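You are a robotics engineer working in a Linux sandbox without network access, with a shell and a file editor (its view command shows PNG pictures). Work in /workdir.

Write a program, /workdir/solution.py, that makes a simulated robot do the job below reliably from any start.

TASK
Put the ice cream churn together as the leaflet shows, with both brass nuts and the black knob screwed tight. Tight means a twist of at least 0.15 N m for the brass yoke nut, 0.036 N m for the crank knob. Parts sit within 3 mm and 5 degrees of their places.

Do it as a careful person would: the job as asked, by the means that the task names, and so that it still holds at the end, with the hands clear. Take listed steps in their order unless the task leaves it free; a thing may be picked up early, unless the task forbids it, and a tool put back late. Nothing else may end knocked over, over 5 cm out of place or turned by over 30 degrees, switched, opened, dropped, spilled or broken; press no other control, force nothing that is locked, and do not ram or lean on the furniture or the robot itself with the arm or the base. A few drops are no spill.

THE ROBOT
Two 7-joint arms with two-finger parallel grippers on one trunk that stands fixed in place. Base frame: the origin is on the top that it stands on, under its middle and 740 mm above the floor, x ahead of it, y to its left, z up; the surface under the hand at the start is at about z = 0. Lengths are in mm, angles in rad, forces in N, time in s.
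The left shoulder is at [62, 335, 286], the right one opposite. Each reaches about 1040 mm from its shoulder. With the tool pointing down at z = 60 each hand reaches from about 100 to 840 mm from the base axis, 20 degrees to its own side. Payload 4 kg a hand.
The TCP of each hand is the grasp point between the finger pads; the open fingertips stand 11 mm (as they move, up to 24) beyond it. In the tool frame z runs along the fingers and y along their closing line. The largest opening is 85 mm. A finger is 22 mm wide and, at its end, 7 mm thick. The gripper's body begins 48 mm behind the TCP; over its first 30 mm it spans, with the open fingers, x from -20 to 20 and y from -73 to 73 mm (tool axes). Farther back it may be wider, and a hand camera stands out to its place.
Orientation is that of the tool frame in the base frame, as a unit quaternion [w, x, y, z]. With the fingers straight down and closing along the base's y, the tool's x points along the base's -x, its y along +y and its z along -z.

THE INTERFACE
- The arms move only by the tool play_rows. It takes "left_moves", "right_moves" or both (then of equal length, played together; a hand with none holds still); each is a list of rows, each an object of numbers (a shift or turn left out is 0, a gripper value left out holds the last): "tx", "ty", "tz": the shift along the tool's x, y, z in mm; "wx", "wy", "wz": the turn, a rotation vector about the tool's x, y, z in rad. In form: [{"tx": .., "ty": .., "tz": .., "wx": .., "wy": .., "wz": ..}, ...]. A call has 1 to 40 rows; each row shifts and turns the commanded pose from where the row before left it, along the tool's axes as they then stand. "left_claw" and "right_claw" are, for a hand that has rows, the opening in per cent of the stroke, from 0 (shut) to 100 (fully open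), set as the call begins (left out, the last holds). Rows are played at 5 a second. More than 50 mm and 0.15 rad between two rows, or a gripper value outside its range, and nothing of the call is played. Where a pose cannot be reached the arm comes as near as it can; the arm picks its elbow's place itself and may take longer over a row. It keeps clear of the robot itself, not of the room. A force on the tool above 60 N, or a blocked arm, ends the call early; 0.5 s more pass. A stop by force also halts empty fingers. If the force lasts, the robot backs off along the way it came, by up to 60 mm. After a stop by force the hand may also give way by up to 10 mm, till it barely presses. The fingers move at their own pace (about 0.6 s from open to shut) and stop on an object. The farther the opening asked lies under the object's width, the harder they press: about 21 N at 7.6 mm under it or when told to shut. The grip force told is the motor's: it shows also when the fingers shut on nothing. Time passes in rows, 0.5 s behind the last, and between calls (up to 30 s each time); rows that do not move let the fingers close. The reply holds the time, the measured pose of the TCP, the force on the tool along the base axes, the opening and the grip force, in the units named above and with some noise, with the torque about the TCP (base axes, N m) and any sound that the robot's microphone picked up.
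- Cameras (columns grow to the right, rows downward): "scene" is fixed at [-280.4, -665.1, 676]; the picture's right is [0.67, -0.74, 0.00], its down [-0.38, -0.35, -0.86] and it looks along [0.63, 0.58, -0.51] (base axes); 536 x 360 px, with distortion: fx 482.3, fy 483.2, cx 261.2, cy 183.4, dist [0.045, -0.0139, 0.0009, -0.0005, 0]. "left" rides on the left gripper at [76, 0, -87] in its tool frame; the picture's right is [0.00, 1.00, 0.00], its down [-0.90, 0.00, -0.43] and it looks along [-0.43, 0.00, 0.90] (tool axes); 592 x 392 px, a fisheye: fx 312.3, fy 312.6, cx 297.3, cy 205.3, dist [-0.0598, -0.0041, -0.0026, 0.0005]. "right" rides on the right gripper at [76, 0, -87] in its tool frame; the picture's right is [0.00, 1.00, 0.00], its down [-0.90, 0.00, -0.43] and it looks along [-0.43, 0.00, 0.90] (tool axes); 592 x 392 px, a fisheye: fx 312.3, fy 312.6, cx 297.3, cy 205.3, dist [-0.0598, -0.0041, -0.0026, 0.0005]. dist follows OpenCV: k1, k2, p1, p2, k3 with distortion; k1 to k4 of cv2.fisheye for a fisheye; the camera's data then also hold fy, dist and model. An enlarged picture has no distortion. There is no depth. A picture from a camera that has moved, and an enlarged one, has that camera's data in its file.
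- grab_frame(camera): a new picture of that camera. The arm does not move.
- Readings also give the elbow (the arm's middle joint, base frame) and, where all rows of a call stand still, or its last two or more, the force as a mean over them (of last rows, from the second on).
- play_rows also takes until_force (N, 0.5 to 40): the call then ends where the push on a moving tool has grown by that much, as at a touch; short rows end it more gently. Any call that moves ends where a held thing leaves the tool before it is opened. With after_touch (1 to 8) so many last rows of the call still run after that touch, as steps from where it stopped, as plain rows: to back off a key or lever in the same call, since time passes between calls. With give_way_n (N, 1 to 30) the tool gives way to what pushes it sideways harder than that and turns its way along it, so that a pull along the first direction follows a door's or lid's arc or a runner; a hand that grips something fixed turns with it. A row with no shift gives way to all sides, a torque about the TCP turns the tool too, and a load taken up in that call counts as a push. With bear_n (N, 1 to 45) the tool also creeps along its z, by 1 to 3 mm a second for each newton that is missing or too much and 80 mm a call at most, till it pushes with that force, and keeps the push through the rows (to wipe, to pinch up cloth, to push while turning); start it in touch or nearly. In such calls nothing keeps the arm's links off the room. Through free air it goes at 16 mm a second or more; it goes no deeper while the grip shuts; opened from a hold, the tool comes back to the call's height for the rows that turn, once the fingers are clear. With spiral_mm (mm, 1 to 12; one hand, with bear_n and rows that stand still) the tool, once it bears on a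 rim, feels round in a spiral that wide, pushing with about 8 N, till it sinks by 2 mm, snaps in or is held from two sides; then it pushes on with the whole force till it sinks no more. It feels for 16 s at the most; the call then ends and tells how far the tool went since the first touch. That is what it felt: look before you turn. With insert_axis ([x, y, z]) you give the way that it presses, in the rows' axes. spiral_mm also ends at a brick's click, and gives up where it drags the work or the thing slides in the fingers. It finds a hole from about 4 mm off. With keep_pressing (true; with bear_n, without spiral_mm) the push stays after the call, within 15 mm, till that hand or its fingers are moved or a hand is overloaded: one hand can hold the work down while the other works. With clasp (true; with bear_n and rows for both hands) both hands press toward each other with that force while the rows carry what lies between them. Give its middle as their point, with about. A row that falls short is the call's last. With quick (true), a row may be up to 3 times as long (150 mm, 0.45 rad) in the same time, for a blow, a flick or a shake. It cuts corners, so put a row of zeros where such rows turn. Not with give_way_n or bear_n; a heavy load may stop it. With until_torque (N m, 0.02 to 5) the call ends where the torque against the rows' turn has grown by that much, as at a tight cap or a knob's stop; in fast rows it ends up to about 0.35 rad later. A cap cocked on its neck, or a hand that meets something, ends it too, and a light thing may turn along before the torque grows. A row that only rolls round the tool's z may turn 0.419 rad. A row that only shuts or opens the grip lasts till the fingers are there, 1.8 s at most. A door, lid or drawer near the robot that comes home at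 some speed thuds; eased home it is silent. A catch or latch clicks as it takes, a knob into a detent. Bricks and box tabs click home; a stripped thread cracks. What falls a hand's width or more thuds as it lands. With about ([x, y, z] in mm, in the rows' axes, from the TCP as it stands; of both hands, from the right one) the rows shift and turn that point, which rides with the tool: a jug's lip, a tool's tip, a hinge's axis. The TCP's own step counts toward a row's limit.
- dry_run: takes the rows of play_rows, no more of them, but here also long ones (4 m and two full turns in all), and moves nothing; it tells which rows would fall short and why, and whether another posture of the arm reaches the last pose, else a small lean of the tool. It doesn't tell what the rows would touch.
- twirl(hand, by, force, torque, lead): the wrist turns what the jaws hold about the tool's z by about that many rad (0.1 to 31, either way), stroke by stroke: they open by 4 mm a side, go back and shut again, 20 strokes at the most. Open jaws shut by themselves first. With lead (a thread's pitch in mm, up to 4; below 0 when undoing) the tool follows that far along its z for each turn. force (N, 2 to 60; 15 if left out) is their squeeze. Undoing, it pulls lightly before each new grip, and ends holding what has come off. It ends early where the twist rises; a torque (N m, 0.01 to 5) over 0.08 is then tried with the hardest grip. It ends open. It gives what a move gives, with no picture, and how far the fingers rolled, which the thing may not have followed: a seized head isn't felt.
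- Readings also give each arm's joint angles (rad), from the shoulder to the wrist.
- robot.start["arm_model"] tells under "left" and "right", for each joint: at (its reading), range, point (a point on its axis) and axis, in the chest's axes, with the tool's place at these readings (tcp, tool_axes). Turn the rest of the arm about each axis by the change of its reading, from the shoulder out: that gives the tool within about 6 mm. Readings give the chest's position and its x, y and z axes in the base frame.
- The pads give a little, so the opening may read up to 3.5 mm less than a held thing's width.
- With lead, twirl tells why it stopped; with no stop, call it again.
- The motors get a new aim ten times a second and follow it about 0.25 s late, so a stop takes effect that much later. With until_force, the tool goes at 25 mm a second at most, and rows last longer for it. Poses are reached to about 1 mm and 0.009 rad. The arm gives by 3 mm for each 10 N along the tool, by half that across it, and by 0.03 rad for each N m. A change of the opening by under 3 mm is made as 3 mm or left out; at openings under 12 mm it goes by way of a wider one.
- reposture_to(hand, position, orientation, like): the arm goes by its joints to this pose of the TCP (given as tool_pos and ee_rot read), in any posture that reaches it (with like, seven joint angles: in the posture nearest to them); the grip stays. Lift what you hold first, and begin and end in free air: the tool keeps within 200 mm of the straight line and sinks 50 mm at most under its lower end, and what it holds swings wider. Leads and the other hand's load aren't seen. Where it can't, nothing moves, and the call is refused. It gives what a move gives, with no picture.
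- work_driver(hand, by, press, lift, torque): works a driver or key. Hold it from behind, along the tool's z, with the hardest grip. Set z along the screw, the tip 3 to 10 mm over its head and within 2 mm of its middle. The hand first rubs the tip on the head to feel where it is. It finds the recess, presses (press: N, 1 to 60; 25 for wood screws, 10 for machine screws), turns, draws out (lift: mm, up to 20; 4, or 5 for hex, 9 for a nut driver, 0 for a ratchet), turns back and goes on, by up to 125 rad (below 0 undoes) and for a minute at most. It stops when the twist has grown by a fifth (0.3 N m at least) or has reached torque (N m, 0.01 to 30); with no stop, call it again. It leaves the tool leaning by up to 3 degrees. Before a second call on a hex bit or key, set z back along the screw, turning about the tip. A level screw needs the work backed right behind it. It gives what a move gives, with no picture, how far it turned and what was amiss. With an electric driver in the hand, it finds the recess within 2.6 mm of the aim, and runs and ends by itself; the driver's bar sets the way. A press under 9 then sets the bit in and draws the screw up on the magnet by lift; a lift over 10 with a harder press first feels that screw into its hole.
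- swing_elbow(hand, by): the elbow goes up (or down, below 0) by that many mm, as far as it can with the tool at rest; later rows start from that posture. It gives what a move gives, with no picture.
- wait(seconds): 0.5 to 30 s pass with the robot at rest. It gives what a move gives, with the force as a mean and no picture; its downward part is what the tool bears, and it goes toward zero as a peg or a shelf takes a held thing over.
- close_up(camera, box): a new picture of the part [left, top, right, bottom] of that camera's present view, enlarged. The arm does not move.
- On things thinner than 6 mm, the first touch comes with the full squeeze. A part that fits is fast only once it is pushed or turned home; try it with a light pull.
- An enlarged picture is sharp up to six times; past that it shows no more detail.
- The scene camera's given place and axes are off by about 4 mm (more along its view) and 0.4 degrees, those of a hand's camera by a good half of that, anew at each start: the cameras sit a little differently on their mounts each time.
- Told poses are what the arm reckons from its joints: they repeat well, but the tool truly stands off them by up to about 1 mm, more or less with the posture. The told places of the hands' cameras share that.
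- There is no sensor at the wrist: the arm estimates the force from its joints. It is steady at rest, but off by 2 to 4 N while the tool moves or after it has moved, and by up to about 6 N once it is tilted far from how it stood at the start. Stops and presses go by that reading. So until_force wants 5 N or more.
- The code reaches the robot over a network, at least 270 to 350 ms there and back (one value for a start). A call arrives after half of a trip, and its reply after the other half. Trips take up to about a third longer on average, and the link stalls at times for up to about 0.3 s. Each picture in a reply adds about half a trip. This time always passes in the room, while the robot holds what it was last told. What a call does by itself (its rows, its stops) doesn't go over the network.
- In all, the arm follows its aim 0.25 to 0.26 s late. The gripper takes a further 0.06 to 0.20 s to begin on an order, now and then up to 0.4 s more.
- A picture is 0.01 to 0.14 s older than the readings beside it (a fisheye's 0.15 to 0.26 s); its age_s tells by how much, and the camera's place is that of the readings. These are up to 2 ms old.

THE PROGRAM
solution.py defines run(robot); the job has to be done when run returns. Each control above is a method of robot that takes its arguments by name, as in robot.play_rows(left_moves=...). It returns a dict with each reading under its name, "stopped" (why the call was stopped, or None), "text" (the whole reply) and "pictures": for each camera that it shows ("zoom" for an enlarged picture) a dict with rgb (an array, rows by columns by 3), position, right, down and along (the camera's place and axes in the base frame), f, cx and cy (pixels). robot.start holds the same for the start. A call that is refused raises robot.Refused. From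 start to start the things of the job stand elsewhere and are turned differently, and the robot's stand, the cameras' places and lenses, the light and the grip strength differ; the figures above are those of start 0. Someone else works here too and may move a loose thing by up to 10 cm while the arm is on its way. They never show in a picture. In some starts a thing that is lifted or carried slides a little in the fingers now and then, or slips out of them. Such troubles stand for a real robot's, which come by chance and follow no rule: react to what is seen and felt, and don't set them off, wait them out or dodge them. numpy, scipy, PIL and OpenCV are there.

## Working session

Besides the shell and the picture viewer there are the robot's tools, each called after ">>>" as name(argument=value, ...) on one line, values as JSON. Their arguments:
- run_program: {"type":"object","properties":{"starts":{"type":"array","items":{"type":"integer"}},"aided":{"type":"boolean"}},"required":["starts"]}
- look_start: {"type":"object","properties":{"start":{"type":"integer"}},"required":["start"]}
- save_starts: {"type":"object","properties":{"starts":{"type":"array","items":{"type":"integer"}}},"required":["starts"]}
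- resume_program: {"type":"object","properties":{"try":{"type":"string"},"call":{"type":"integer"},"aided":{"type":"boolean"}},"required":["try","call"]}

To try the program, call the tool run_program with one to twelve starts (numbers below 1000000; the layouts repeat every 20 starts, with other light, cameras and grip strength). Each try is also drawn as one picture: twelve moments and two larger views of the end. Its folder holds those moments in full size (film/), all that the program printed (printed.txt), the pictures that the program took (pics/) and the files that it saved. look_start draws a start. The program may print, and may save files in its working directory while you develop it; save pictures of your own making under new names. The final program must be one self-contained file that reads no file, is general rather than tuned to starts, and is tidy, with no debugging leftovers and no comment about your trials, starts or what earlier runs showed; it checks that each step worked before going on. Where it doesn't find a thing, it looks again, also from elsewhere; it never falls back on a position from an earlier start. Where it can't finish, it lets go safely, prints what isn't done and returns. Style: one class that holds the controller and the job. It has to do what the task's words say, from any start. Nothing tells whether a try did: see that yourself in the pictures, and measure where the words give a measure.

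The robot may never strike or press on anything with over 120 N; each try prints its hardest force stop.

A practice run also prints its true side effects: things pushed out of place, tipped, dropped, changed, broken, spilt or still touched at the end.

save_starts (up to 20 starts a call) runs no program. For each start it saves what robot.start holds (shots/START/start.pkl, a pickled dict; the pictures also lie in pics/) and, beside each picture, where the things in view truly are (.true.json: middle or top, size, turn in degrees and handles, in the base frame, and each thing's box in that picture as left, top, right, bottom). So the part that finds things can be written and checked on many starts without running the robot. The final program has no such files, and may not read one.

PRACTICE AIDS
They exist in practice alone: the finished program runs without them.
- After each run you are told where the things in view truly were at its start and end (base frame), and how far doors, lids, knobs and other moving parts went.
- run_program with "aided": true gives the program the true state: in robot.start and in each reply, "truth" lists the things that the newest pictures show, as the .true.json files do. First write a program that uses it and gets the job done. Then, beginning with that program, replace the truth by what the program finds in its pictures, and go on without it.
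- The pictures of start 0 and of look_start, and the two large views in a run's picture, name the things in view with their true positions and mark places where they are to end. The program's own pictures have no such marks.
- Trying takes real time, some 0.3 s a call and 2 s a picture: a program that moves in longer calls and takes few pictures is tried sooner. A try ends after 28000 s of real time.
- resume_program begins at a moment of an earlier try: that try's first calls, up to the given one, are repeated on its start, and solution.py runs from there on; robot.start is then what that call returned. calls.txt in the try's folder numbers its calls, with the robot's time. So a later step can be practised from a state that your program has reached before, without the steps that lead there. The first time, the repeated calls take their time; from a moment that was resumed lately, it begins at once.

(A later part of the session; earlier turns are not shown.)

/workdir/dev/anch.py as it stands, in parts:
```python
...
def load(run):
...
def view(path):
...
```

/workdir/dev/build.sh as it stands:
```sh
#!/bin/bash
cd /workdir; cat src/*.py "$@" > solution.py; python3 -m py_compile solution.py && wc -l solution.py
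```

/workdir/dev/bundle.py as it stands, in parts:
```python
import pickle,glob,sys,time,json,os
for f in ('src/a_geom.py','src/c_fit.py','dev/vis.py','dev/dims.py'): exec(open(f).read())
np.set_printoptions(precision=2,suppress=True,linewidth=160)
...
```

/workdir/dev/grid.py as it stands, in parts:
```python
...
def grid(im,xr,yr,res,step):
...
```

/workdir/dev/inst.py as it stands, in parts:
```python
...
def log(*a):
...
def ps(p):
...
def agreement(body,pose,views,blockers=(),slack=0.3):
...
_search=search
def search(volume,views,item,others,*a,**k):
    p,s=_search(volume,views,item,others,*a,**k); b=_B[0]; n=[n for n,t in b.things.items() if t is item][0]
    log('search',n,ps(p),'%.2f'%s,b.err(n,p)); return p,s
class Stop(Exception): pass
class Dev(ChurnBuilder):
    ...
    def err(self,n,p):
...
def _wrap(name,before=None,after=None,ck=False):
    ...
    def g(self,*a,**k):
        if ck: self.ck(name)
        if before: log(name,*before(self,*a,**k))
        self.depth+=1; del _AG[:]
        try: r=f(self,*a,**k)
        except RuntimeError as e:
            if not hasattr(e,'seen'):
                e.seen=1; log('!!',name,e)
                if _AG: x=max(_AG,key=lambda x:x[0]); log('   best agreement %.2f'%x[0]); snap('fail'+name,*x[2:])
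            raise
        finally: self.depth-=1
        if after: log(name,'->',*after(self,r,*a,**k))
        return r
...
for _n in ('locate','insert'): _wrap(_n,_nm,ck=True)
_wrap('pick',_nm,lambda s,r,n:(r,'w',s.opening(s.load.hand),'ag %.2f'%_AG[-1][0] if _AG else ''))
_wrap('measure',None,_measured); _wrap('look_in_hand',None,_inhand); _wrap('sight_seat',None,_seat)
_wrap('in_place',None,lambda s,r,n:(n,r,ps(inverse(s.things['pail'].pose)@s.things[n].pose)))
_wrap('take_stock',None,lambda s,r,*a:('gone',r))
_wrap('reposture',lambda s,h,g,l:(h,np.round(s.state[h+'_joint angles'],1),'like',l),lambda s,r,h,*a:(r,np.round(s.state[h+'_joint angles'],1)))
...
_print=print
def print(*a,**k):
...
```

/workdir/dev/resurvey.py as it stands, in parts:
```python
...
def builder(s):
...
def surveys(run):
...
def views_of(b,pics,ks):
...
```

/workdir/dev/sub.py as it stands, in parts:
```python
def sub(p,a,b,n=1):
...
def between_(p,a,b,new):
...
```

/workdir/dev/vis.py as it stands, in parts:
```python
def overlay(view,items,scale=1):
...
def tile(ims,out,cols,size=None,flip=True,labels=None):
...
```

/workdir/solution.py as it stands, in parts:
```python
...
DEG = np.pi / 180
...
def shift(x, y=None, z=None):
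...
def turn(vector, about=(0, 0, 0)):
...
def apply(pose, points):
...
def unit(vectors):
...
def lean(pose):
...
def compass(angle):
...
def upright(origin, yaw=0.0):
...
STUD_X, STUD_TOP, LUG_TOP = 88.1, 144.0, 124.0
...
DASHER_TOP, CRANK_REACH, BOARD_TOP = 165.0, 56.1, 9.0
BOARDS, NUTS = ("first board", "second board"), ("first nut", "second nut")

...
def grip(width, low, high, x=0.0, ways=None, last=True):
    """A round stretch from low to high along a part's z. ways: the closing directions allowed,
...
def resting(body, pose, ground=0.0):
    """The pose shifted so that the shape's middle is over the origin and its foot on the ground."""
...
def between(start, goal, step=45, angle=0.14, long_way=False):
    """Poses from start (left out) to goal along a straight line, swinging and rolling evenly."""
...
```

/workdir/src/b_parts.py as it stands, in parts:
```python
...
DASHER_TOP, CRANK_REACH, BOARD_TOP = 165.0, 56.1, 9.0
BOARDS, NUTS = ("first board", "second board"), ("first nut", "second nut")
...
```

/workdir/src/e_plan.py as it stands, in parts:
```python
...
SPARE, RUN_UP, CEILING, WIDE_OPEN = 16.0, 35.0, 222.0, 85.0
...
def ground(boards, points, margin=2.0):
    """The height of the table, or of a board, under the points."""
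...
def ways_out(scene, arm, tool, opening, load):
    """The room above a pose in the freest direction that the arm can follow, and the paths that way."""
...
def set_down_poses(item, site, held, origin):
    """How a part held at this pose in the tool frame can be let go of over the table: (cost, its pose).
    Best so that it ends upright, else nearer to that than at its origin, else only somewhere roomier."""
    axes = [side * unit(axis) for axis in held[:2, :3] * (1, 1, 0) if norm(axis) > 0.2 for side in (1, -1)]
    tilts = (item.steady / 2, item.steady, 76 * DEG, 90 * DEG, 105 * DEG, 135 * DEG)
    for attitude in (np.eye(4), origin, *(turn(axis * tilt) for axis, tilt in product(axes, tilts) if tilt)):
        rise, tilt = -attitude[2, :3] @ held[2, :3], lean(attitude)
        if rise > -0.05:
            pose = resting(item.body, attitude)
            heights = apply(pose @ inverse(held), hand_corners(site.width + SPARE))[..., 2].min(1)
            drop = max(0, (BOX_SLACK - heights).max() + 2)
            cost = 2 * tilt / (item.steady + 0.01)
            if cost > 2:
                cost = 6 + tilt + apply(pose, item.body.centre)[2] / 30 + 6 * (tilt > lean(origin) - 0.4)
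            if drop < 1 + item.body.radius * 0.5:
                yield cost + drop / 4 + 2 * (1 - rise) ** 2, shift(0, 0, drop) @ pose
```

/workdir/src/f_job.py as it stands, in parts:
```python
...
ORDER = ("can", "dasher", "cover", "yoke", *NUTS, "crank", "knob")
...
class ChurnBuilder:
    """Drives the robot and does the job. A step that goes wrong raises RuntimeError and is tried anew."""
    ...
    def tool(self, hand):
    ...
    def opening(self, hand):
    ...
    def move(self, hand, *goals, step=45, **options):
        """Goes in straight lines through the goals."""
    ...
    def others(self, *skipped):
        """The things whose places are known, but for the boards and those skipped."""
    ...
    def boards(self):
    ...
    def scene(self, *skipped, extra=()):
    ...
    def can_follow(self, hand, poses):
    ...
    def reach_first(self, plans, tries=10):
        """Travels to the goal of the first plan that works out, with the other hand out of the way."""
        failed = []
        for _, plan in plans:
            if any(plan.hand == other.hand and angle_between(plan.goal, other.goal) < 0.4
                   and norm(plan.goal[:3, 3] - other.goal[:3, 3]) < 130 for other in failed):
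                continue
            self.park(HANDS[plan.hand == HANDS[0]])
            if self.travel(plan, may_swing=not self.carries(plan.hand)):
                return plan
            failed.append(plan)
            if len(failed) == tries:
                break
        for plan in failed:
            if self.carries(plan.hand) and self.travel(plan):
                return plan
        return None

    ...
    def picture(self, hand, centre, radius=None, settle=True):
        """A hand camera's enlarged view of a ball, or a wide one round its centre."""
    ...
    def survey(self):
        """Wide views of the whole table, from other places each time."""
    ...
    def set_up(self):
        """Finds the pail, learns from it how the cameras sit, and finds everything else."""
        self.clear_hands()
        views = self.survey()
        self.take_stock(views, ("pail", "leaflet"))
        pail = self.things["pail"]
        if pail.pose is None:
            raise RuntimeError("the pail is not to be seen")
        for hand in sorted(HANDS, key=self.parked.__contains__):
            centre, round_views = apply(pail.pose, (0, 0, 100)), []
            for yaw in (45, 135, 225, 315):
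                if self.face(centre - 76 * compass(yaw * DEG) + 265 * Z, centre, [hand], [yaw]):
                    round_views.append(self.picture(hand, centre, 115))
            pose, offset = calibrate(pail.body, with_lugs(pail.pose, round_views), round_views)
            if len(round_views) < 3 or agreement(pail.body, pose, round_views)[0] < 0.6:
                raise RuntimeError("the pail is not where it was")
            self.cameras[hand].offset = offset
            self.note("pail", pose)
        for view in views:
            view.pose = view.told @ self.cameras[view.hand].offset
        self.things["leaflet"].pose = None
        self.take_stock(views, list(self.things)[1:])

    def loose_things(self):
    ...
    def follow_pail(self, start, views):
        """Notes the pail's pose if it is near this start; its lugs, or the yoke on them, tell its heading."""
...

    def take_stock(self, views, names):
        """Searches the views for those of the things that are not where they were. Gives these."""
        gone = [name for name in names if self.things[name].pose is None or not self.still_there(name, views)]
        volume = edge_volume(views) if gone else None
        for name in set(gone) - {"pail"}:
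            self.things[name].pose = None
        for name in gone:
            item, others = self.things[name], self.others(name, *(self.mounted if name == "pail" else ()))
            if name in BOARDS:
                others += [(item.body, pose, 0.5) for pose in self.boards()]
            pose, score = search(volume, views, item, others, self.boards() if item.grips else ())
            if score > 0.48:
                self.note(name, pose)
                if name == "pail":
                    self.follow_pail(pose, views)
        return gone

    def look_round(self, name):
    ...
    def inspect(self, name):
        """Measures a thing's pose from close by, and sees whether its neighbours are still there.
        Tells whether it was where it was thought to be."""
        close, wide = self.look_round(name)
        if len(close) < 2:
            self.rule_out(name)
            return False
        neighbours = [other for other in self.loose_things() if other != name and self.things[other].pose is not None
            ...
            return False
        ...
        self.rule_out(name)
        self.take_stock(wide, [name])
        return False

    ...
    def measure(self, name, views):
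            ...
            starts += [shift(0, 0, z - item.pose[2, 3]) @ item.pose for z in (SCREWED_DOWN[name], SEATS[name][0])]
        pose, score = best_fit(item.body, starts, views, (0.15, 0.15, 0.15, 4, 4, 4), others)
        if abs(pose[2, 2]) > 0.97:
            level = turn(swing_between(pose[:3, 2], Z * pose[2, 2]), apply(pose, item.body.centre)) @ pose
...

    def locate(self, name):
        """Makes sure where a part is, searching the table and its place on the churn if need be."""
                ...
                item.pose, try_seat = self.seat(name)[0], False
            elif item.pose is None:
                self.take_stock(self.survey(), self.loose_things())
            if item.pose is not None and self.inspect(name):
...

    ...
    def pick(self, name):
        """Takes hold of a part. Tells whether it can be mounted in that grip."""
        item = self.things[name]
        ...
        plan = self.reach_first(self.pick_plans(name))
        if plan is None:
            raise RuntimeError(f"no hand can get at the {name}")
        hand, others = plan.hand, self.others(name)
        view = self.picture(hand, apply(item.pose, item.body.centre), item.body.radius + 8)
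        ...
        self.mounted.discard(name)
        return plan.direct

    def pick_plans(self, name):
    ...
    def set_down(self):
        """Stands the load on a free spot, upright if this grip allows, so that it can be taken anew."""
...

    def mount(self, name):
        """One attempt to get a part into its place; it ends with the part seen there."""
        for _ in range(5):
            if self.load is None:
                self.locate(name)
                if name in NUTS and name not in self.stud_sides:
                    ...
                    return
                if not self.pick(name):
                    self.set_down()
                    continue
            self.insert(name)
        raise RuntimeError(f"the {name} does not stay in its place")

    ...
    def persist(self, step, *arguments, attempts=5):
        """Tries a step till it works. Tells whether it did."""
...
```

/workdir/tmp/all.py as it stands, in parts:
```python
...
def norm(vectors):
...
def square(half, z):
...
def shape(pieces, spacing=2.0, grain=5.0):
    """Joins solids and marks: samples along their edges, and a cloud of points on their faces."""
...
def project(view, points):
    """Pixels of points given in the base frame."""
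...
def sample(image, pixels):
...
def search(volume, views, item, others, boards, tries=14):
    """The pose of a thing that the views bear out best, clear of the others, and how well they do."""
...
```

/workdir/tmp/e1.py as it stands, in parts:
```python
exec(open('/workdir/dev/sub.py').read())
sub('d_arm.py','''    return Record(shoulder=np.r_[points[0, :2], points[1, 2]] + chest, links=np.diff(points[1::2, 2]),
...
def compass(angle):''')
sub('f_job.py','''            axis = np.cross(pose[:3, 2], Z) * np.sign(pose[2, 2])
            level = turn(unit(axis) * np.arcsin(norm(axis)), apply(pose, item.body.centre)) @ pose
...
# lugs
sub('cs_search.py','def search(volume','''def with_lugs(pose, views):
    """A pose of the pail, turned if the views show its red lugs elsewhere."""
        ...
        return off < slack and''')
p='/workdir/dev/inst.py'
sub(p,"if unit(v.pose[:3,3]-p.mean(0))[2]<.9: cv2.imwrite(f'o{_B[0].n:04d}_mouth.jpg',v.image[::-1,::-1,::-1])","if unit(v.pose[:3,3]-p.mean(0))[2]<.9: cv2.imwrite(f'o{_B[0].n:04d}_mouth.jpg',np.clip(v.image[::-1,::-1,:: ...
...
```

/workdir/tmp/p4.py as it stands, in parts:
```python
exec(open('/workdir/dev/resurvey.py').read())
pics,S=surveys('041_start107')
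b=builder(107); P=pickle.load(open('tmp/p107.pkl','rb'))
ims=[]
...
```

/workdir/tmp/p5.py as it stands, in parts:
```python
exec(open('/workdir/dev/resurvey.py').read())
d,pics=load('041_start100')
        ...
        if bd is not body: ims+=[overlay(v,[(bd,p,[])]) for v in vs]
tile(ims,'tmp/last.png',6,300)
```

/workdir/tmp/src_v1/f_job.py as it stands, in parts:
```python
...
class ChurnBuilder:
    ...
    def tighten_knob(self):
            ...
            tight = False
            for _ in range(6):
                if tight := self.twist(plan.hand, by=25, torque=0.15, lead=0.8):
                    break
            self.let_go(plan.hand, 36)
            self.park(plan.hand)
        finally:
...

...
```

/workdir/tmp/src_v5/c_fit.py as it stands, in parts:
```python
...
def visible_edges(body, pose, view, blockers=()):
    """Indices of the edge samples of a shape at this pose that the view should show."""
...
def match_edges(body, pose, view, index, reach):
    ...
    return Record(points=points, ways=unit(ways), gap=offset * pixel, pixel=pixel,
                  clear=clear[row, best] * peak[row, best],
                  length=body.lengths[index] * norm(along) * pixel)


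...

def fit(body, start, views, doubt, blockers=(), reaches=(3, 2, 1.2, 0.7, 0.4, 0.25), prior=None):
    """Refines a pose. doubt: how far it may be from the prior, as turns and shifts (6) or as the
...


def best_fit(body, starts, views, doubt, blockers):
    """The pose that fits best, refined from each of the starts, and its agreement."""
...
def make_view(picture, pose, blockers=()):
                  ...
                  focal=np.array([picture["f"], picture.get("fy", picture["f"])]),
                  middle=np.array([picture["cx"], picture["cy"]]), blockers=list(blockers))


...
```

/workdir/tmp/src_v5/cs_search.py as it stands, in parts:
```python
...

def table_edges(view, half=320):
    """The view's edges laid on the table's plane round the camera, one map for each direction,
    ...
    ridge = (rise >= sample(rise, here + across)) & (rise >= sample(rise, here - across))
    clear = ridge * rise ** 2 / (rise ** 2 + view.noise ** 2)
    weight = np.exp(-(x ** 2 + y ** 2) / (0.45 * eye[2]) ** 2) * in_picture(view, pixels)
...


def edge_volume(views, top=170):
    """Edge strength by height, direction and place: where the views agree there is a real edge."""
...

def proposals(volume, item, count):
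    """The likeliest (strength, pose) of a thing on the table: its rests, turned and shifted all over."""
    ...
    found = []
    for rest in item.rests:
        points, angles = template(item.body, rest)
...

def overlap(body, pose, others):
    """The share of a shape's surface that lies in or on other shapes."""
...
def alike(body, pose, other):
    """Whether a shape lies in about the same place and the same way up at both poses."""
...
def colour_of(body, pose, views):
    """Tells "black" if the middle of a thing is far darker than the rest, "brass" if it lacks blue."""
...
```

```bash
cd /workdir; sed -i 's/76 \* DEG, 90 \* DEG, 105 \* DEG, 135 \* DEG)/76 * DEG, 90 * DEG, 105 * DEG)/' src/e_plan.py; export SHOW=2; (timeout 570 sh -c 'python3 dev/chain.py yoke 12; python3 dev/chain.py crank 40 1; python3 dev/chain.py cover 20 1' > tmp/c1.txt 2>&1 &  timeout 570 sh -c 'for p in knob first_nut second_nut; do python3 dev/chain.py $p 40 1; done' > tmp/c2.txt 2>&1; wait); cut -c1-200 tmp/c1.txt tmp/c2.txt
```

```text
2 16 None [402,-320 t180] 21.0r w28 p-105 el75 >t105 d-0 el30 [460,-320 t180] 21.2r w28 p-30 el30 >t105 d-0 el75 [460,-320 t180] 21.2r w28 p-30 el30 >t105 d-0 el75 [460,-320 t180] 21.2r w28 p-30 el30 
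3 0 None [507,-393 t180] 21.2r w28 p75 el75 >t105 d0 el30 [460,-400 t180] 21.4r w28 p60 el60 >t105 d0 el45 [460,-400 t180] 21.4r w28 p60 el60 >t105 d0 el45 [460,-400 t180] 21.4r w28 p60 el60 >t105 d0 
4 16 None [461,-264 t180] 21.3r w28 p75 el75 >t105 d0 el30 [460,-320 t180] 21.2r w28 p60 el60 >t105 d0 el45 [460,-320 t180] 21.1r w28 p-60 el60 >t105 d0 el45 [460,-320 t180] 21.1r w28 p-60 el60 >t105 
5 6 None [512,-414 t180] 21.2r w28 p-75 el75 >t105 d-0 el30 [460,-360 t180] 21.2r w28 p-75 el75 >t105 d-0 el30 [460,-360 t180] 21.2r w28 p-75 el75 >t105 d-0 el30 [460,-360 t180] 21.2r w28 p-75 el75 >t
6 17 None [450,-267 t180] 21.4r w28 p-75 el75 >t105 d-0 el30 [460,-320 t180] 21.2r w28 p60 el60 >t105 d0 el45 [460,-320 t180] 21.2r w28 p60 el60 >t105 d0 el45 [460,-320 t180] 21.2r w28 p60 el60 >t105 
8 16 None [460,-411 t180] 21.2r w28 p120 el60 >t105 d0 el45 [460,-320 t180] 21.2r w28 p60 el60 >t105 d0 el45 [460,-320 t180] 21.2r w28 p60 el60 >t105 d0 el45 [460,-320 t180] 21.2r w28 p60 el60 >t105 d
9 17 None [353,-131 t180] 21.6r w28 p75 el75 >t105 d-0 el30 [420,-320 t180] 21.1r w28 p-60 el60 >t105 d0 el45 [420,-320 t180] 21.1r w28 p-60 el60 >t105 d0 el45 [420,-320 t180] 21.1r w28 p-60 el60 >t10
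10 7 None [515,-361 t180] 21.1r w28 p105 el75 >t105 d-0 el30 [460,-360 t180] 21.0r w28 p105 el75 >t105 d-0 el30 [460,-360 t180] 21.0r w28 p105 el75 >t105 d-0 el30 [460,-360 t180] 21.0r w28 p105 el75 >
yoke {0: 3, None: 8, 1: 1}
crank {0: 17, 1: 22, 2: 1}
cover {0: 15, 2: 3, 1: 2}
knob {1: 21, 0: 13, 2: 6}
12 12 None [260,-203 t44] NO PICK 0s
32 3 None [341,2 t180] NO PICK 1s
35 7 None [405,-165 t44] NO PICK 1s
first nut {0: 15, 1: 13, 2: 9, None: 3}
14 16 None [223,163 t44] NO PICK 0s
18 16 3 [268,215 t180] 19.9l w27 p150 el60 >t105 d0 el45 [268,318 t90] 23.6l w27 p-120 el60 >t76 d0 el46 [388,323 t90] 14.7r w27 p75 el75 >t16 d4 el31 [420,-320 t0] 1.3r w27 p0 el90 4s
31 3 3 [315,303 t180] 19.6l w27 p165 el75 >t105 d-0 el30 [298,328 t90] 23.6l w17 p105 el65 >t90 d-0 el90 [418,328 t90] 12.4l w27 p-60 el60 >t16 d2 el46 [380,320 t0] 1.9l w27 p0 el90 9s
second nut {2: 11, 0: 21, 1: 5, None: 1, 3: 2}
```

```bash
cd /workdir; sed -i 's|item.body.centre)\[2\] / 30 + 6|item.body.centre)[2] / 12 + 6|; s|cost = 6 + tilt + apply|cost = 5 + tilt + apply|' src/e_plan.py; SHOW=0 python3 dev/chain.py yoke 8 | cut -c1-250 & python3 dev/why.py first_nut 12,32,35 1; wait
```

```text
12 12 None [260,-203 t44] NO PICK
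[[  -0.56    0.8    -0.21  260.35]
 [  -0.52   -0.54   -0.66 -203.23]
 [  -0.64   -0.26    0.72   14.11]]

32 3 None [341,2 t180] NO PICK
[[ -0.79   0.61   0.   340.65]
 [  0.61   0.79   0.     2.  ]
 [  0.     0.    -1.    17.  ]]

35 7 None [405,-165 t44] NO PICK
[[   0.36   -0.83    0.42  405.26]
 [   0.84    0.08   -0.54 -165.11]
 [   0.42    0.55    0.73   14.1 ]]

2 16 None [402,-320 t180] 24.8r w28 p-90 el90 >t180 d0 el90 [460,-440 t180] 25.0r w28 p-90 el90 >t180 d0 el90 [460,-320 t180] 24.8r w28 p-90 el90 >t105 d0 el15 [460,-320 t180] 25.0r w28 p75 el75 >t105 d-0 el30 [460,-320 t180] 24.9r w28 p60 el60 >t105
3 0 None [507,-393 t180] 24.9r w28 p90 el90 >t105 d0 el15 [460,-400 t180] 25.1r w28 p60 el60 >t105 d0 el45 [460,-400 t180] 25.1r w28 p60 el60 >t105 d0 el45 [460,-400 t180] 25.1r w28 p60 el60 >t105 d0 el45 [460,-400 t180] 25.1r w28 p60 el60 >t105 d0 e
4 16 None [461,-264 t180] 25.0r w28 p75 el75 >t105 d0 el30 [460,-320 t180] 24.9r w28 p60 el60 >t105 d0 el45 [460,-320 t180] 24.8r w28 p-60 el60 >t105 d0 el45 [460,-320 t180] 24.8r w28 p-60 el60 >t105 d0 el45 [460,-320 t180] 24.8r w28 p-60 el60 >t105 
5 6 None [512,-414 t180] 25.0r w28 p-90 el90 >t180 d0 el90 [420,-360 t180] 24.9r w28 p-90 el90 >t105 d0 el15 [420,-360 t180] 24.9r w28 p-60 el60 >t105 d0 el45 [420,-360 t180] 24.9r w28 p-60 el60 >t105 d0 el45 [420,-360 t180] 24.9r w28 p-60 el60 >t105
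6 17 None [450,-267 t180] 25.1r w28 p-90 el90 >t105 d0 el15 [460,-320 t180] 25.0r w28 p75 el75 >t105 d-0 el30 [460,-320 t180] 24.9r w28 p60 el60 >t105 d0 el45 [460,-320 t180] 24.9r w28 p60 el60 >t105 d0 el45 [460,-320 t180] 24.9r w28 p60 el60 >t105 d
7 12 1 [256,-369 t60] 14.4r w8 p60 el49 >t24 d0 el24 [420,-320 t0] 1.2r w50 p0 el90 1s
yoke {0: 2, None: 5, 1: 1}
```

View /workdir/tmp/why.png

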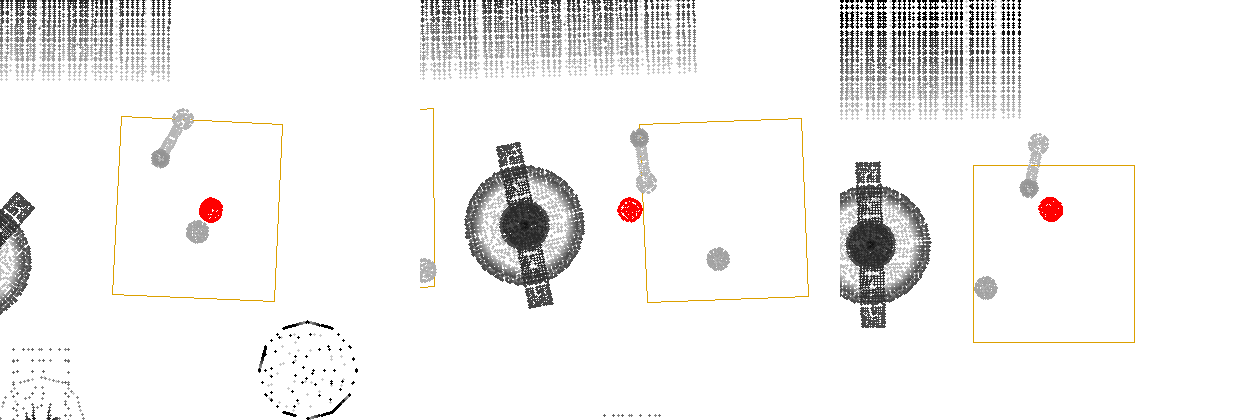

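```bash
cd /workdir; python3 - <<'EOF'
import glob,re,numpy as np,collections
S=collections.defaultdict(lambda:([],[])); M=collections.defaultdict(lambda:([],[]))
for f in sorted(glob.glob('/workdir/runs/0[34]*/log.txt')):
    for l in open(f):
        m=re.search(r'(search|measure ->) (.*?) \(([-\d.]+),([-\d.]+),([-\d.]+) l.*?\) ([\d.]+) err\[(.*?)\]',l)
        if m:
            e=np.linalg.norm(np.array(m[7].split(),float)[:2]); n=m[2].replace('first ','').replace('second ','')
            if m[1]=='search': S[n][int(e>12)].append(float(m[6]))
            else: M[n+(' up' if float(m[5])>100 else '')][int(e>12)].append(float(m[6]))
for T in (S,M):
    for n,(a,b) in T.items(): print(n,len(a),np.percentile(a,[0,5,25,50,100]).round(2) if a else '','false',sorted(b)[-8:])
    print()
EOF
```

```text
pail 29 [0.52 0.6  0.73 0.85 0.97] false []
leaflet 47 [0.6  0.63 0.74 0.8  0.97] false [0.64]
basket 24 [0.66 0.66 0.69 0.7  0.8 ] false []
yoke 25 [0.93 0.96 1.   1.02 1.13] false []
can 26 [0.79 0.82 0.88 1.02 1.23] false []
dasher 27 [0.54 0.58 0.65 0.68 0.82] false []
cover 27 [0.93 0.96 1.02 1.12 1.19] false []
crank 25 [0.77 0.83 0.91 0.92 1.03] false []
knob 25 [0.87 0.88 0.98 1.05 1.19] false []
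nut 49 [0.75 0.77 0.86 0.9  1.08] false [0.4, 0.4, 0.43, 0.43, 0.43, 0.43, 0.5, 0.51]

can 52 [0.31 0.62 0.77 0.82 0.89] false []
dasher 54 [0.3  0.46 0.51 0.55 0.67] false []
cover 26 [0.6  0.6  0.73 0.77 0.83] false [0.08]
cover up 23 [0.73 0.76 0.79 0.8  0.85] false []
yoke 24 [0.66 0.68 0.71 0.74 0.8 ] false [0.11]
yoke up 23 [0.62 0.67 0.7  0.73 0.76] false []
nut 48 [0.18 0.45 0.57 0.62 0.73] false [0.18]
nut up 202 [0.16 0.56 0.61 0.64 0.69] false [0.12]
crank 23 [0.51 0.62 0.65 0.68 0.75] false []
crank up 57 [0.41 0.59 0.64 0.67 0.76] false []
knob 24 [0.34 0.5  0.64 0.68 0.78] false []
knob up 38 [0.61 0.76 0.79 0.81 0.84] false []
```

```bash
cd /workdir; cat > tmp/ed.py <<'EOF'
exec(open('/workdir/dev/sub.py').read())
sub('e_plan.py','''                cost = 5 + tilt + apply(pose, item.body.centre)[2] / 12 + 6 * (tilt > lean(origin) - 0.4)
            if drop < 1 + item.body.radius * 0.5:''','''                cost = 5 + tilt + middle / 12 + 15 * (tilt > lean(origin) - 0.4)
            if drop < 2 + item.body.radius / 2 and (middle < 45 or tilt == 0):''')
sub('e_plan.py','''            cost = 2 * tilt / (item.steady + 0.01)
''','''            cost, middle = 2 * tilt / (item.steady + 0.01), apply(pose, item.body.centre)[2]
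''')
# search with given rests, spread over places
sub('cs_search.py','def proposals(volume, item, count):','def proposals(volume, item, rests, count):')
sub('cs_search.py','for rest in item.rests:','for rest in rests:')
between_('cs_search.py','def search(',None,'''def tumbles(item):
    """Attitudes all round, in which a fallen part may lean on something."""
    poses = []
    for tilt in np.arange(20, 180, 20) * DEG:
        count = max(1, round(item.period * np.sin(tilt) / 0.42))
        poses += [resting(item.body, turn(Y * tilt) @ turn(Z * item.period * k / count), 3) for k in range(count)]
    return poses


def search(volume, views, item, rests, others, boards):
    """The pose of a thing that the views bear out best, clear of the others, and how well they do."""
    body = item.body
    doubt = (0.15, 0.15, 0.15, 4, 4, 5) if item.grips else (0.002, 0.002, 0.1, 3, 3, 0.5)
    best, best_score, tried = None, 0.0, []
    for strength, pose in proposals(volume, item, rests, 40 * len(rests) + 200):
        middle = apply(pose, body.centre)
        if len(tried) > 12 + len(rests) or sum(norm(middle - place) < 25 for place in tried) > 5:
            continue
        if overlap(body, pose, others) > 0.3 or any(alike(body, pose, other) for other in item.ruled_out):
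            continue
        tried.append(middle)
        near = sorted(views, key=lambda view: norm(view.pose[:2, 3] - middle[:2]))
        near = [view for view in near if len(visible_edges(body, pose, view, others)) > 12]
        near = near[:4 if item.grips else 6]
        if len(near) < 2:
            continue
        pose = fit(body, pose, near, doubt, others)
        corners = apply(pose, body.corners)
        foot = (corners[:, 2] - ground(boards, corners, -4)).min()
        share, length = agreement(body, pose, near, others)
        score = (strength + share) * (overlap(body, pose, others) < 0.3) * (1 if -5 < foot < 14 else 0.5)
        score *= min(1, 1.5 * length / agreement(body, pose, near)[1])
        if item.colour and colour_of(body, pose, near) != item.colour:
            score *= 0.7
        if score > best_score:
            best, best_score = pose, score
    return best, best_score


''')
sub('f_job.py','''    def take_stock(self, views, names):
        """Searches the views for those of the things that are not where they were. Gives these."""''','''    def take_stock(self, views, names, wanted=None):
        """Searches the views for those of the things that are not where they were, hardest for the one wanted."""''')
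sub('f_job.py','''            pose, score = search(volume, views, item, others, self.boards() if item.grips else ())
''','''            boards = self.boards() if item.grips else ()
            pose, score = search(volume, views, item, item.rests, others, boards)
            if name == wanted and score < 0.85:
                tumbled = search(volume, views, item, tumbles(item), others, boards)
                pose, score = max((pose, score), tumbled, key=lambda found: found[1])
''')
sub('f_job.py','''                    self.follow_pail(pose, views)
        return gone
''','''                    self.follow_pail(pose, views)
''')
sub('f_job.py','self.take_stock(wide, [name])','self.take_stock(wide, [name], name)')
sub('f_job.py','''            elif item.pose is None:
                self.take_stock(self.survey(), self.loose_things())''','''            elif item.pose is None:
                self.take_stock(self.survey(), self.loose_things(), name)''')
sub('f_job.py','''        pose, score = best_fit(item.body, starts, views, (0.15, 0.15, 0.15, 4, 4, 4), others)
''','''        doubt = (0.15, 0.15, 0.15, 4, 4, 4)
        pose, score = best_fit(item.body, starts, views, doubt, others)
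        if name not in self.mounted and name not in ("can", "dasher") and item.pose[2, 3] < LUG_TOP:
            rivals = [fit(item.body, start, views, doubt, others) for start in other_ways_up(item, pose)]
            rival = max(rivals, key=lambda rival: evidence(item.body, rival, views, others))
            if evidence(item.body, rival, views, others) > 1.1 * evidence(item.body, pose, views, others):
                pose, score = rival, agreement(item.body, rival, views, others)[0]
''')
sub('c_fit.py','def fit(body, start','''def evidence(body, pose, views, blockers):
    """The length of a shape's edges that the views show, beyond what chance would give."""
    share, length = agreement(body, pose, views, blockers)
    return (share - 0.25) * length


def fit(body, start''')
sub('cs_search.py','def search(','''def other_ways_up(item, pose):
    """Poses in the same place for which a part could be mistaken."""
    poses = [pose @ turn(X * np.pi, item.body.centre)]
    place = apply(pose, item.body.centre) * (1, 1, 0)
    for rest in () if item.period else item.rests:
        poses += [upright(place, yaw * DEG) @ rest for yaw in range(0, 360 if abs(rest[2, 2]) < 0.999 else 1, 45)]
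    return poses


def search(''')
# no plan: make room
sub('f_job.py','''        if plan is None:
            raise RuntimeError(f"no hand can get at the {name}")
''','''        if plan is None:
            raise RuntimeError(f"no hand can get at the {name}")
''')
sub('f_job.py','''    def mount(self, name):''','''    def make_room(self, name):
        """Moves the nearest loose part away from one that no hand can get at, and doubts that one's place."""
        item = self.things[name]
        cloud = cKDTree(apply(item.pose, item.body.cloud))
        gaps = {other: cloud.query(apply(self.things[other].pose, self.things[other].body.cloud))[0].min()
                for other in self.loose_things() if other in ORDER and self.things[other].pose is not None}
        gaps[name] = 60
        if (nearest := min(gaps, key=gaps.get)) != name:
            self.locate(nearest)
            if self.pick(nearest):
                self.set_down()
        else:
            item.pose = None

    def mount(self, name):''')
sub('f_job.py','''                if not self.pick(name):
                    self.set_down()
                    continue
''','''                if not (plan := self.pick(name)):
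                    self.make_room(name)
                    raise RuntimeError(f"no hand could get at the {name}")
                if not plan.direct:
                    self.set_down()
                    continue
''')
sub('f_job.py','''        if plan is None:
            raise RuntimeError(f"no hand can get at the {name}")
        hand, others''','''        if plan is None:
            return None
        hand, others''')
sub('f_job.py','''"""Takes hold of a part. Tells whether it can be mounted in that grip."""''','''"""Takes hold of a part. Gives the plan that it followed, or None if there is no room for any."""''')
sub('f_job.py','''        return plan.direct
''','''        return plan
''')
sub('f_job.py','''        for _ in range(5):
            if self.load is None:
                self.locate(name)''','''        for _ in range(6):
            if self.load is not None and self.load.name != name:
                self.set_down()
            if self.load is None:
                self.locate(name)''')
# dev
sub('/workdir/dev/inst.py','''def search(volume,views,item,others,*a,**k):
    p,s=_search(volume,views,item,others,*a,**k)''','''def search(volume,views,item,rests,*a,**k):
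    t0=time.process_time(); p,s=_search(volume,views,item,rests,*a,**k)''')
sub('/workdir/dev/inst.py',"log('search',n,ps(p),'%.2f'%s,b.err(n,p))","log('search' if rests is item.rests else 'TUMBLE',n,ps(p),'%.2f'%s,b.err(n,p),'%.0fs'%(time.process_time()-t0))")
sub('/workdir/dev/inst.py',"lambda s,r,n:(r,'w',s.opening(s.load.hand),'ag %.2f'%_AG[-1][0] if _AG else ''))","lambda s,r,n:(r.direct,'w',s.opening(s.load.hand),'ag %.2f'%_AG[-1][0] if _AG else '') if r else ('NONE',))")
sub('/workdir/dev/inst.py',"_wrap('take_stock',None,lambda s,r,*a:('gone',r))","""def _dump(s,tag,name,views):
    pickle.dump(dict(name=name,views=[(v.n,v.pose,v.blockers[0][1],v.opening) for v in views],poses={n:t.pose for n,t in s.things.items()},ruled={n:t.ruled_out for n,t in s.things.items()},mounted=set(s.mounted),truth=s.truth),open(f'{tag}{s.n:04d}.pkl','wb')); return ()
_wrap('take_stock',lambda s,v,names,w=None:(w,*_dump(s,'k',w,v)))
_pic=ChurnBuilder.picture
def _picture(s,hand,*a,**k):
    v=_pic(s,hand,*a,**k); v.n=s.n; v.opening=s.opening(hand); return v
Dev.picture=_picture
_wrap('make_room',_nm)""")
sub('/workdir/dev/inst.py',"_wrap('measure',None,_measured)","_wrap('measure',lambda s,n,v:_dump(s,'m',n,v) or _quiet(),_measured)")
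sub('/workdir/dev/inst.py',"        if before: log(name,*before(self,*a,**k))","        if before and (x:=before(self,*a,**k)) is not None: log(name,*x)")
sub('/workdir/dev/inst.py',"_dump(s,'m',n,v) or _quiet()","_dump(s,'m',n,v) or None")
EOF
python3 tmp/ed.py
cat > dev/stress.py <<'EOF'


# ======== dev: drop test
def _grip(self,name):
    for k in range(6):
        if self.load is not None: self.set_down()
        self.locate(name)
        if not (plan:=self.pick(name)):
            self.make_room(name); raise RuntimeError('no hand could get at the '+name)
        if plan.direct: log('DIRECT after',k); return
    raise RuntimeError('no direct grip for the '+name)
def _drop(self,name,rng):
    l=self.load; hand=l.hand; tool=self.tool(hand); pail=self.things['pail'].pose[:3,3]
    cargo=self.cargo(name,l.held)
    way=ways_out(self.scene(),self.arms[hand],tool,self.opening(hand),cargo)[1]
    self.move(hand,*way[0],step=25)
    top=self.tool(hand); to=(pail-top[:3,3])*(1,1,0); d=max(0,norm(to)-125)*rng.uniform(0,1)
    tilt=rng.uniform(.2,.6)*compass(rng.uniform(0,6.28))
    g=shift(unit(to)*d+20*Z)@turn(tilt,top[:3,3])@top
    if not self.can_follow(hand,between(top,g,23)): g=shift(unit(to)*d)@top
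    self.move(hand,g,step=23)
    self.load=None; log('DROP',name,ps(g))
    self.move(hand,shift(unit(to)*20)@g,step=10,opening=WIDE_OPEN)
def _build(self):
    rng=np.random.default_rng(int(abs(sum(self.start0['left_tool_pos']))*10)+SEED)
    if not self.persist(self.set_up): return
    res=[]
    for name in rng.permutation(DROPS):
        name=str(name)
        if time.time()-_T0>LIMIT: break
        if not self.persist(_grip.__get__(self),name): res.append(name+' PRE'); self.persist(self.clear_hands); continue
        try: _drop(self,name,rng)
        except RuntimeError as e: log('dropfail',e)
        ok=self.persist(_grip.__get__(self),name); res.append(name+(' ok' if ok else ' FAIL')); log('RESULT',res[-1])
        if self.load is not None: self.persist(self.set_down)
    _print(res)
Dev.build=_build
DROPS=[*NUTS,'knob','crank','crank','cover','dasher','can','yoke']; SEED=0; LIMIT=2700
EOF
dev/build.sh dev/inst.py dev/stress.py; python3 -c "import ast;ast.parse(open('solution.py').read())"; awk 'length>120' src/*.py
cat > tmp/p6.py <<'EOF'
exec(open('/workdir/dev/resurvey.py').read())
pics,S=surveys('041_start107')
b=builder(107); P=pickle.load(open('tmp/p107.pkl','rb'))
for n in ('pail','leaflet','basket','first board','second board','knob'): b.things[n].pose=P[n]
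vs=views_of(b,pics,S[1]); vol=edge_volume(vs); it=b.things['crank']; ims=[]
for rests in (it.rests,tumbles(it)):
    t0=time.time(); p,s=search(vol,vs,it,rests,b.others('crank'),b.boards()); print(len(rests),p[:3,3],lean(p)/DEG,s,time.time()-t0)
    ims+=[overlay(v,[(it.body,p,[])]) for v in vs[2:5]]
tile(ims,'tmp/last.png',3,480)
EOF
python3 tmp/p6.py
```

```text
2163 solution.py
20 [508.52 -85.86  11.04] 84.55531725411736 0.8285734786749835 10.476536750793457
86 [514.94  -3.53  13.46] 95.01039228930746 0.7626182470393014 39.346293449401855
```

```bash
cd /workdir; cp tmp/clean_v5.py tmp/fallback.py
```

```text
(no output)
```

View /workdir/tmp/last.png

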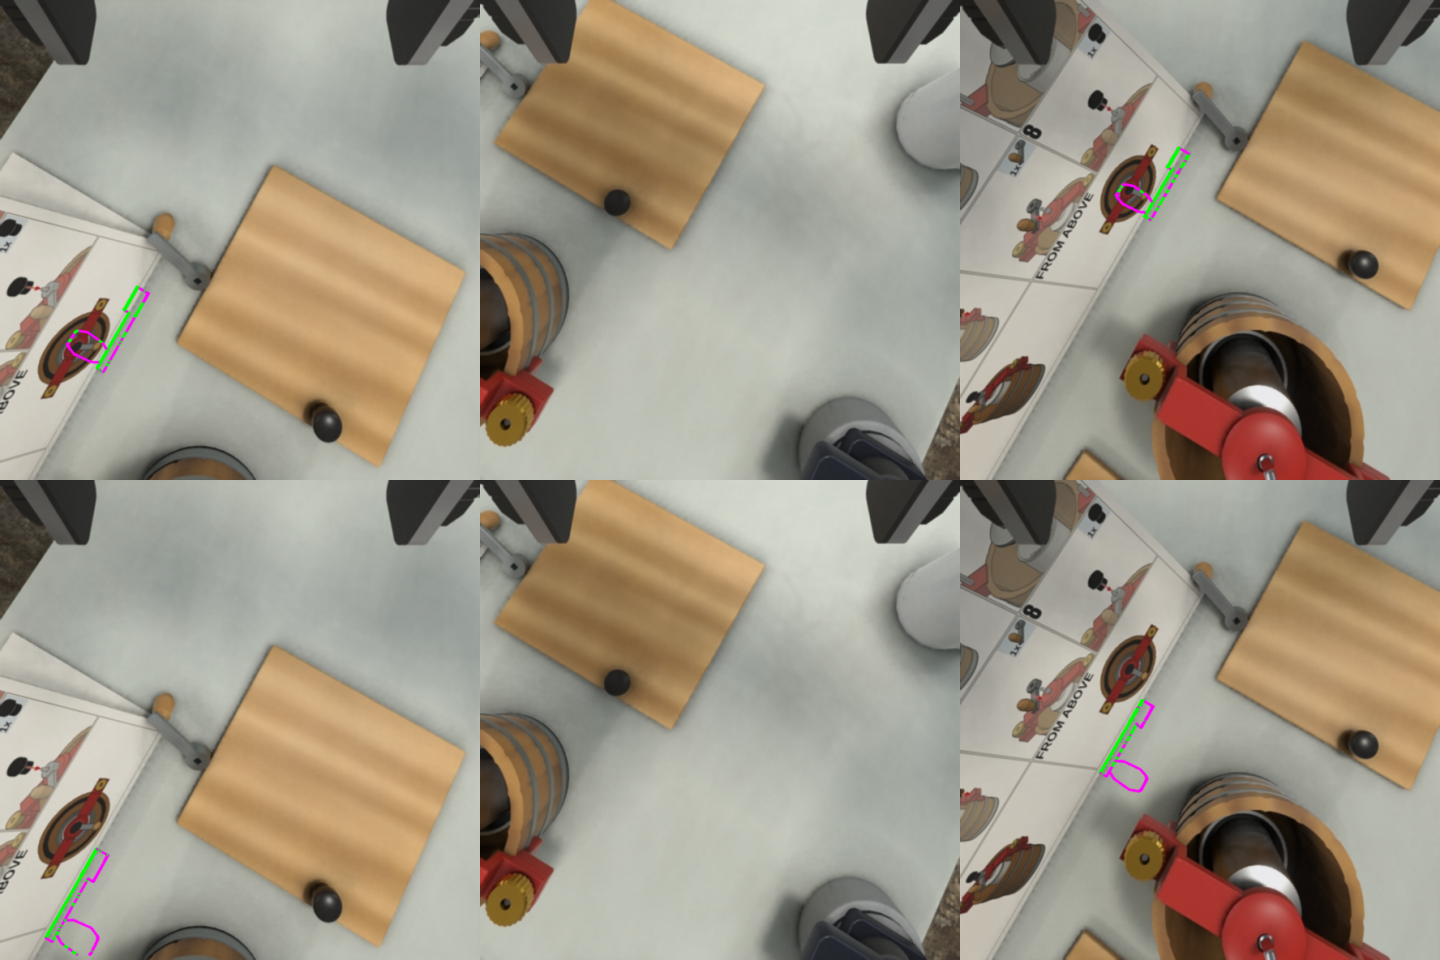

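```bash
cd /workdir; cat > tmp/ed.py <<'EOF'
exec(open('/workdir/dev/sub.py').read())
sub('c_fit.py','''                  clear=clear[row, best] * peak[row, best],
''','''                  clear=clear[row, best] * peak[row, best] * sample(view.trust, grid[None, row, best])[0],
''')
sub('c_fit.py','''                  middle=np.array([picture["cx"], picture["cy"]]), blockers=list(blockers))
''','''                  middle=np.array([picture["cx"], picture["cy"]]), blockers=list(blockers),
                  trust=np.ones(image.shape[:2], np.float32))
''')
sub('cs_search.py','clear = ridge * rise ** 2 / (rise ** 2 + view.noise ** 2)','clear = ridge * sample(view.trust, pixels) * rise ** 2 / (rise ** 2 + view.noise ** 2)')
sub('cs_search.py','def table_edges(','''def without(view, things, boards):
    """A copy of a view in which the edges of these things and boards do not count."""
    trust = view.trust.copy()
    for body, pose, _ in things:
        for piece in body.solids:
            cv2.fillConvexPoly(trust, cv2.convexHull(project(view, apply(pose, piece.corners)).astype(np.int32)), 0)
    for pose, z in product(boards, (0, BOARD_TOP)):
        outline = apply(pose, np.multiply(square(1, z), (110, 100, 1)))
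        cv2.polylines(trust, [project(view, outline).astype(np.int32)], True, 0)
    return Record(**{**vars(view), "trust": cv2.erode(trust, np.ones((7, 7)))})


def table_edges(''')
sub('f_job.py','''        volume = edge_volume(views) if gone else None
        for name in set(gone) - {"pail"}:
            self.things[name].pose = None
''','''        if not gone:
            return
        for name in set(gone) - {"pail"}:
            self.things[name].pose = None
        known = self.others(*(("pail", *self.mounted) if "pail" in gone else ()))
        views = [without(view, known, self.boards()) for view in views]
        volume = edge_volume(views)
''')
sub('f_job.py','''        self.take_stock(views, list(self.things)[1:])
''','''        self.take_stock(views, ("leaflet", "basket", *BOARDS))
        self.take_stock(views, [name for name in self.things if name in ORDER])
''')
EOF
python3 tmp/ed.py; sed -i 's/^vs=views_of(b,pics,S\[1\]);/vs=[without(v,b.others("crank"),b.boards()) for v in views_of(b,pics,S[1])];/; s/ims+=\[overlay(v,\[(it.body,p,\[\])\]) for v in vs\[2:5\]\]/ims+=[(overlay(v,[(it.body,p,[])])*(.5+.5*v.trust[...,None])).astype(np.uint8) for v in vs[2:5]]/' tmp/p6.py; python3 tmp/p6.py
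```

```text
20 [507.48 -25.71  20.52] 84.93224380317666 0.6930688479942261 9.482255220413208
86 [514.6   12.92  16.15] 95.09168309059625 0.7961827002572182 38.233869552612305
```

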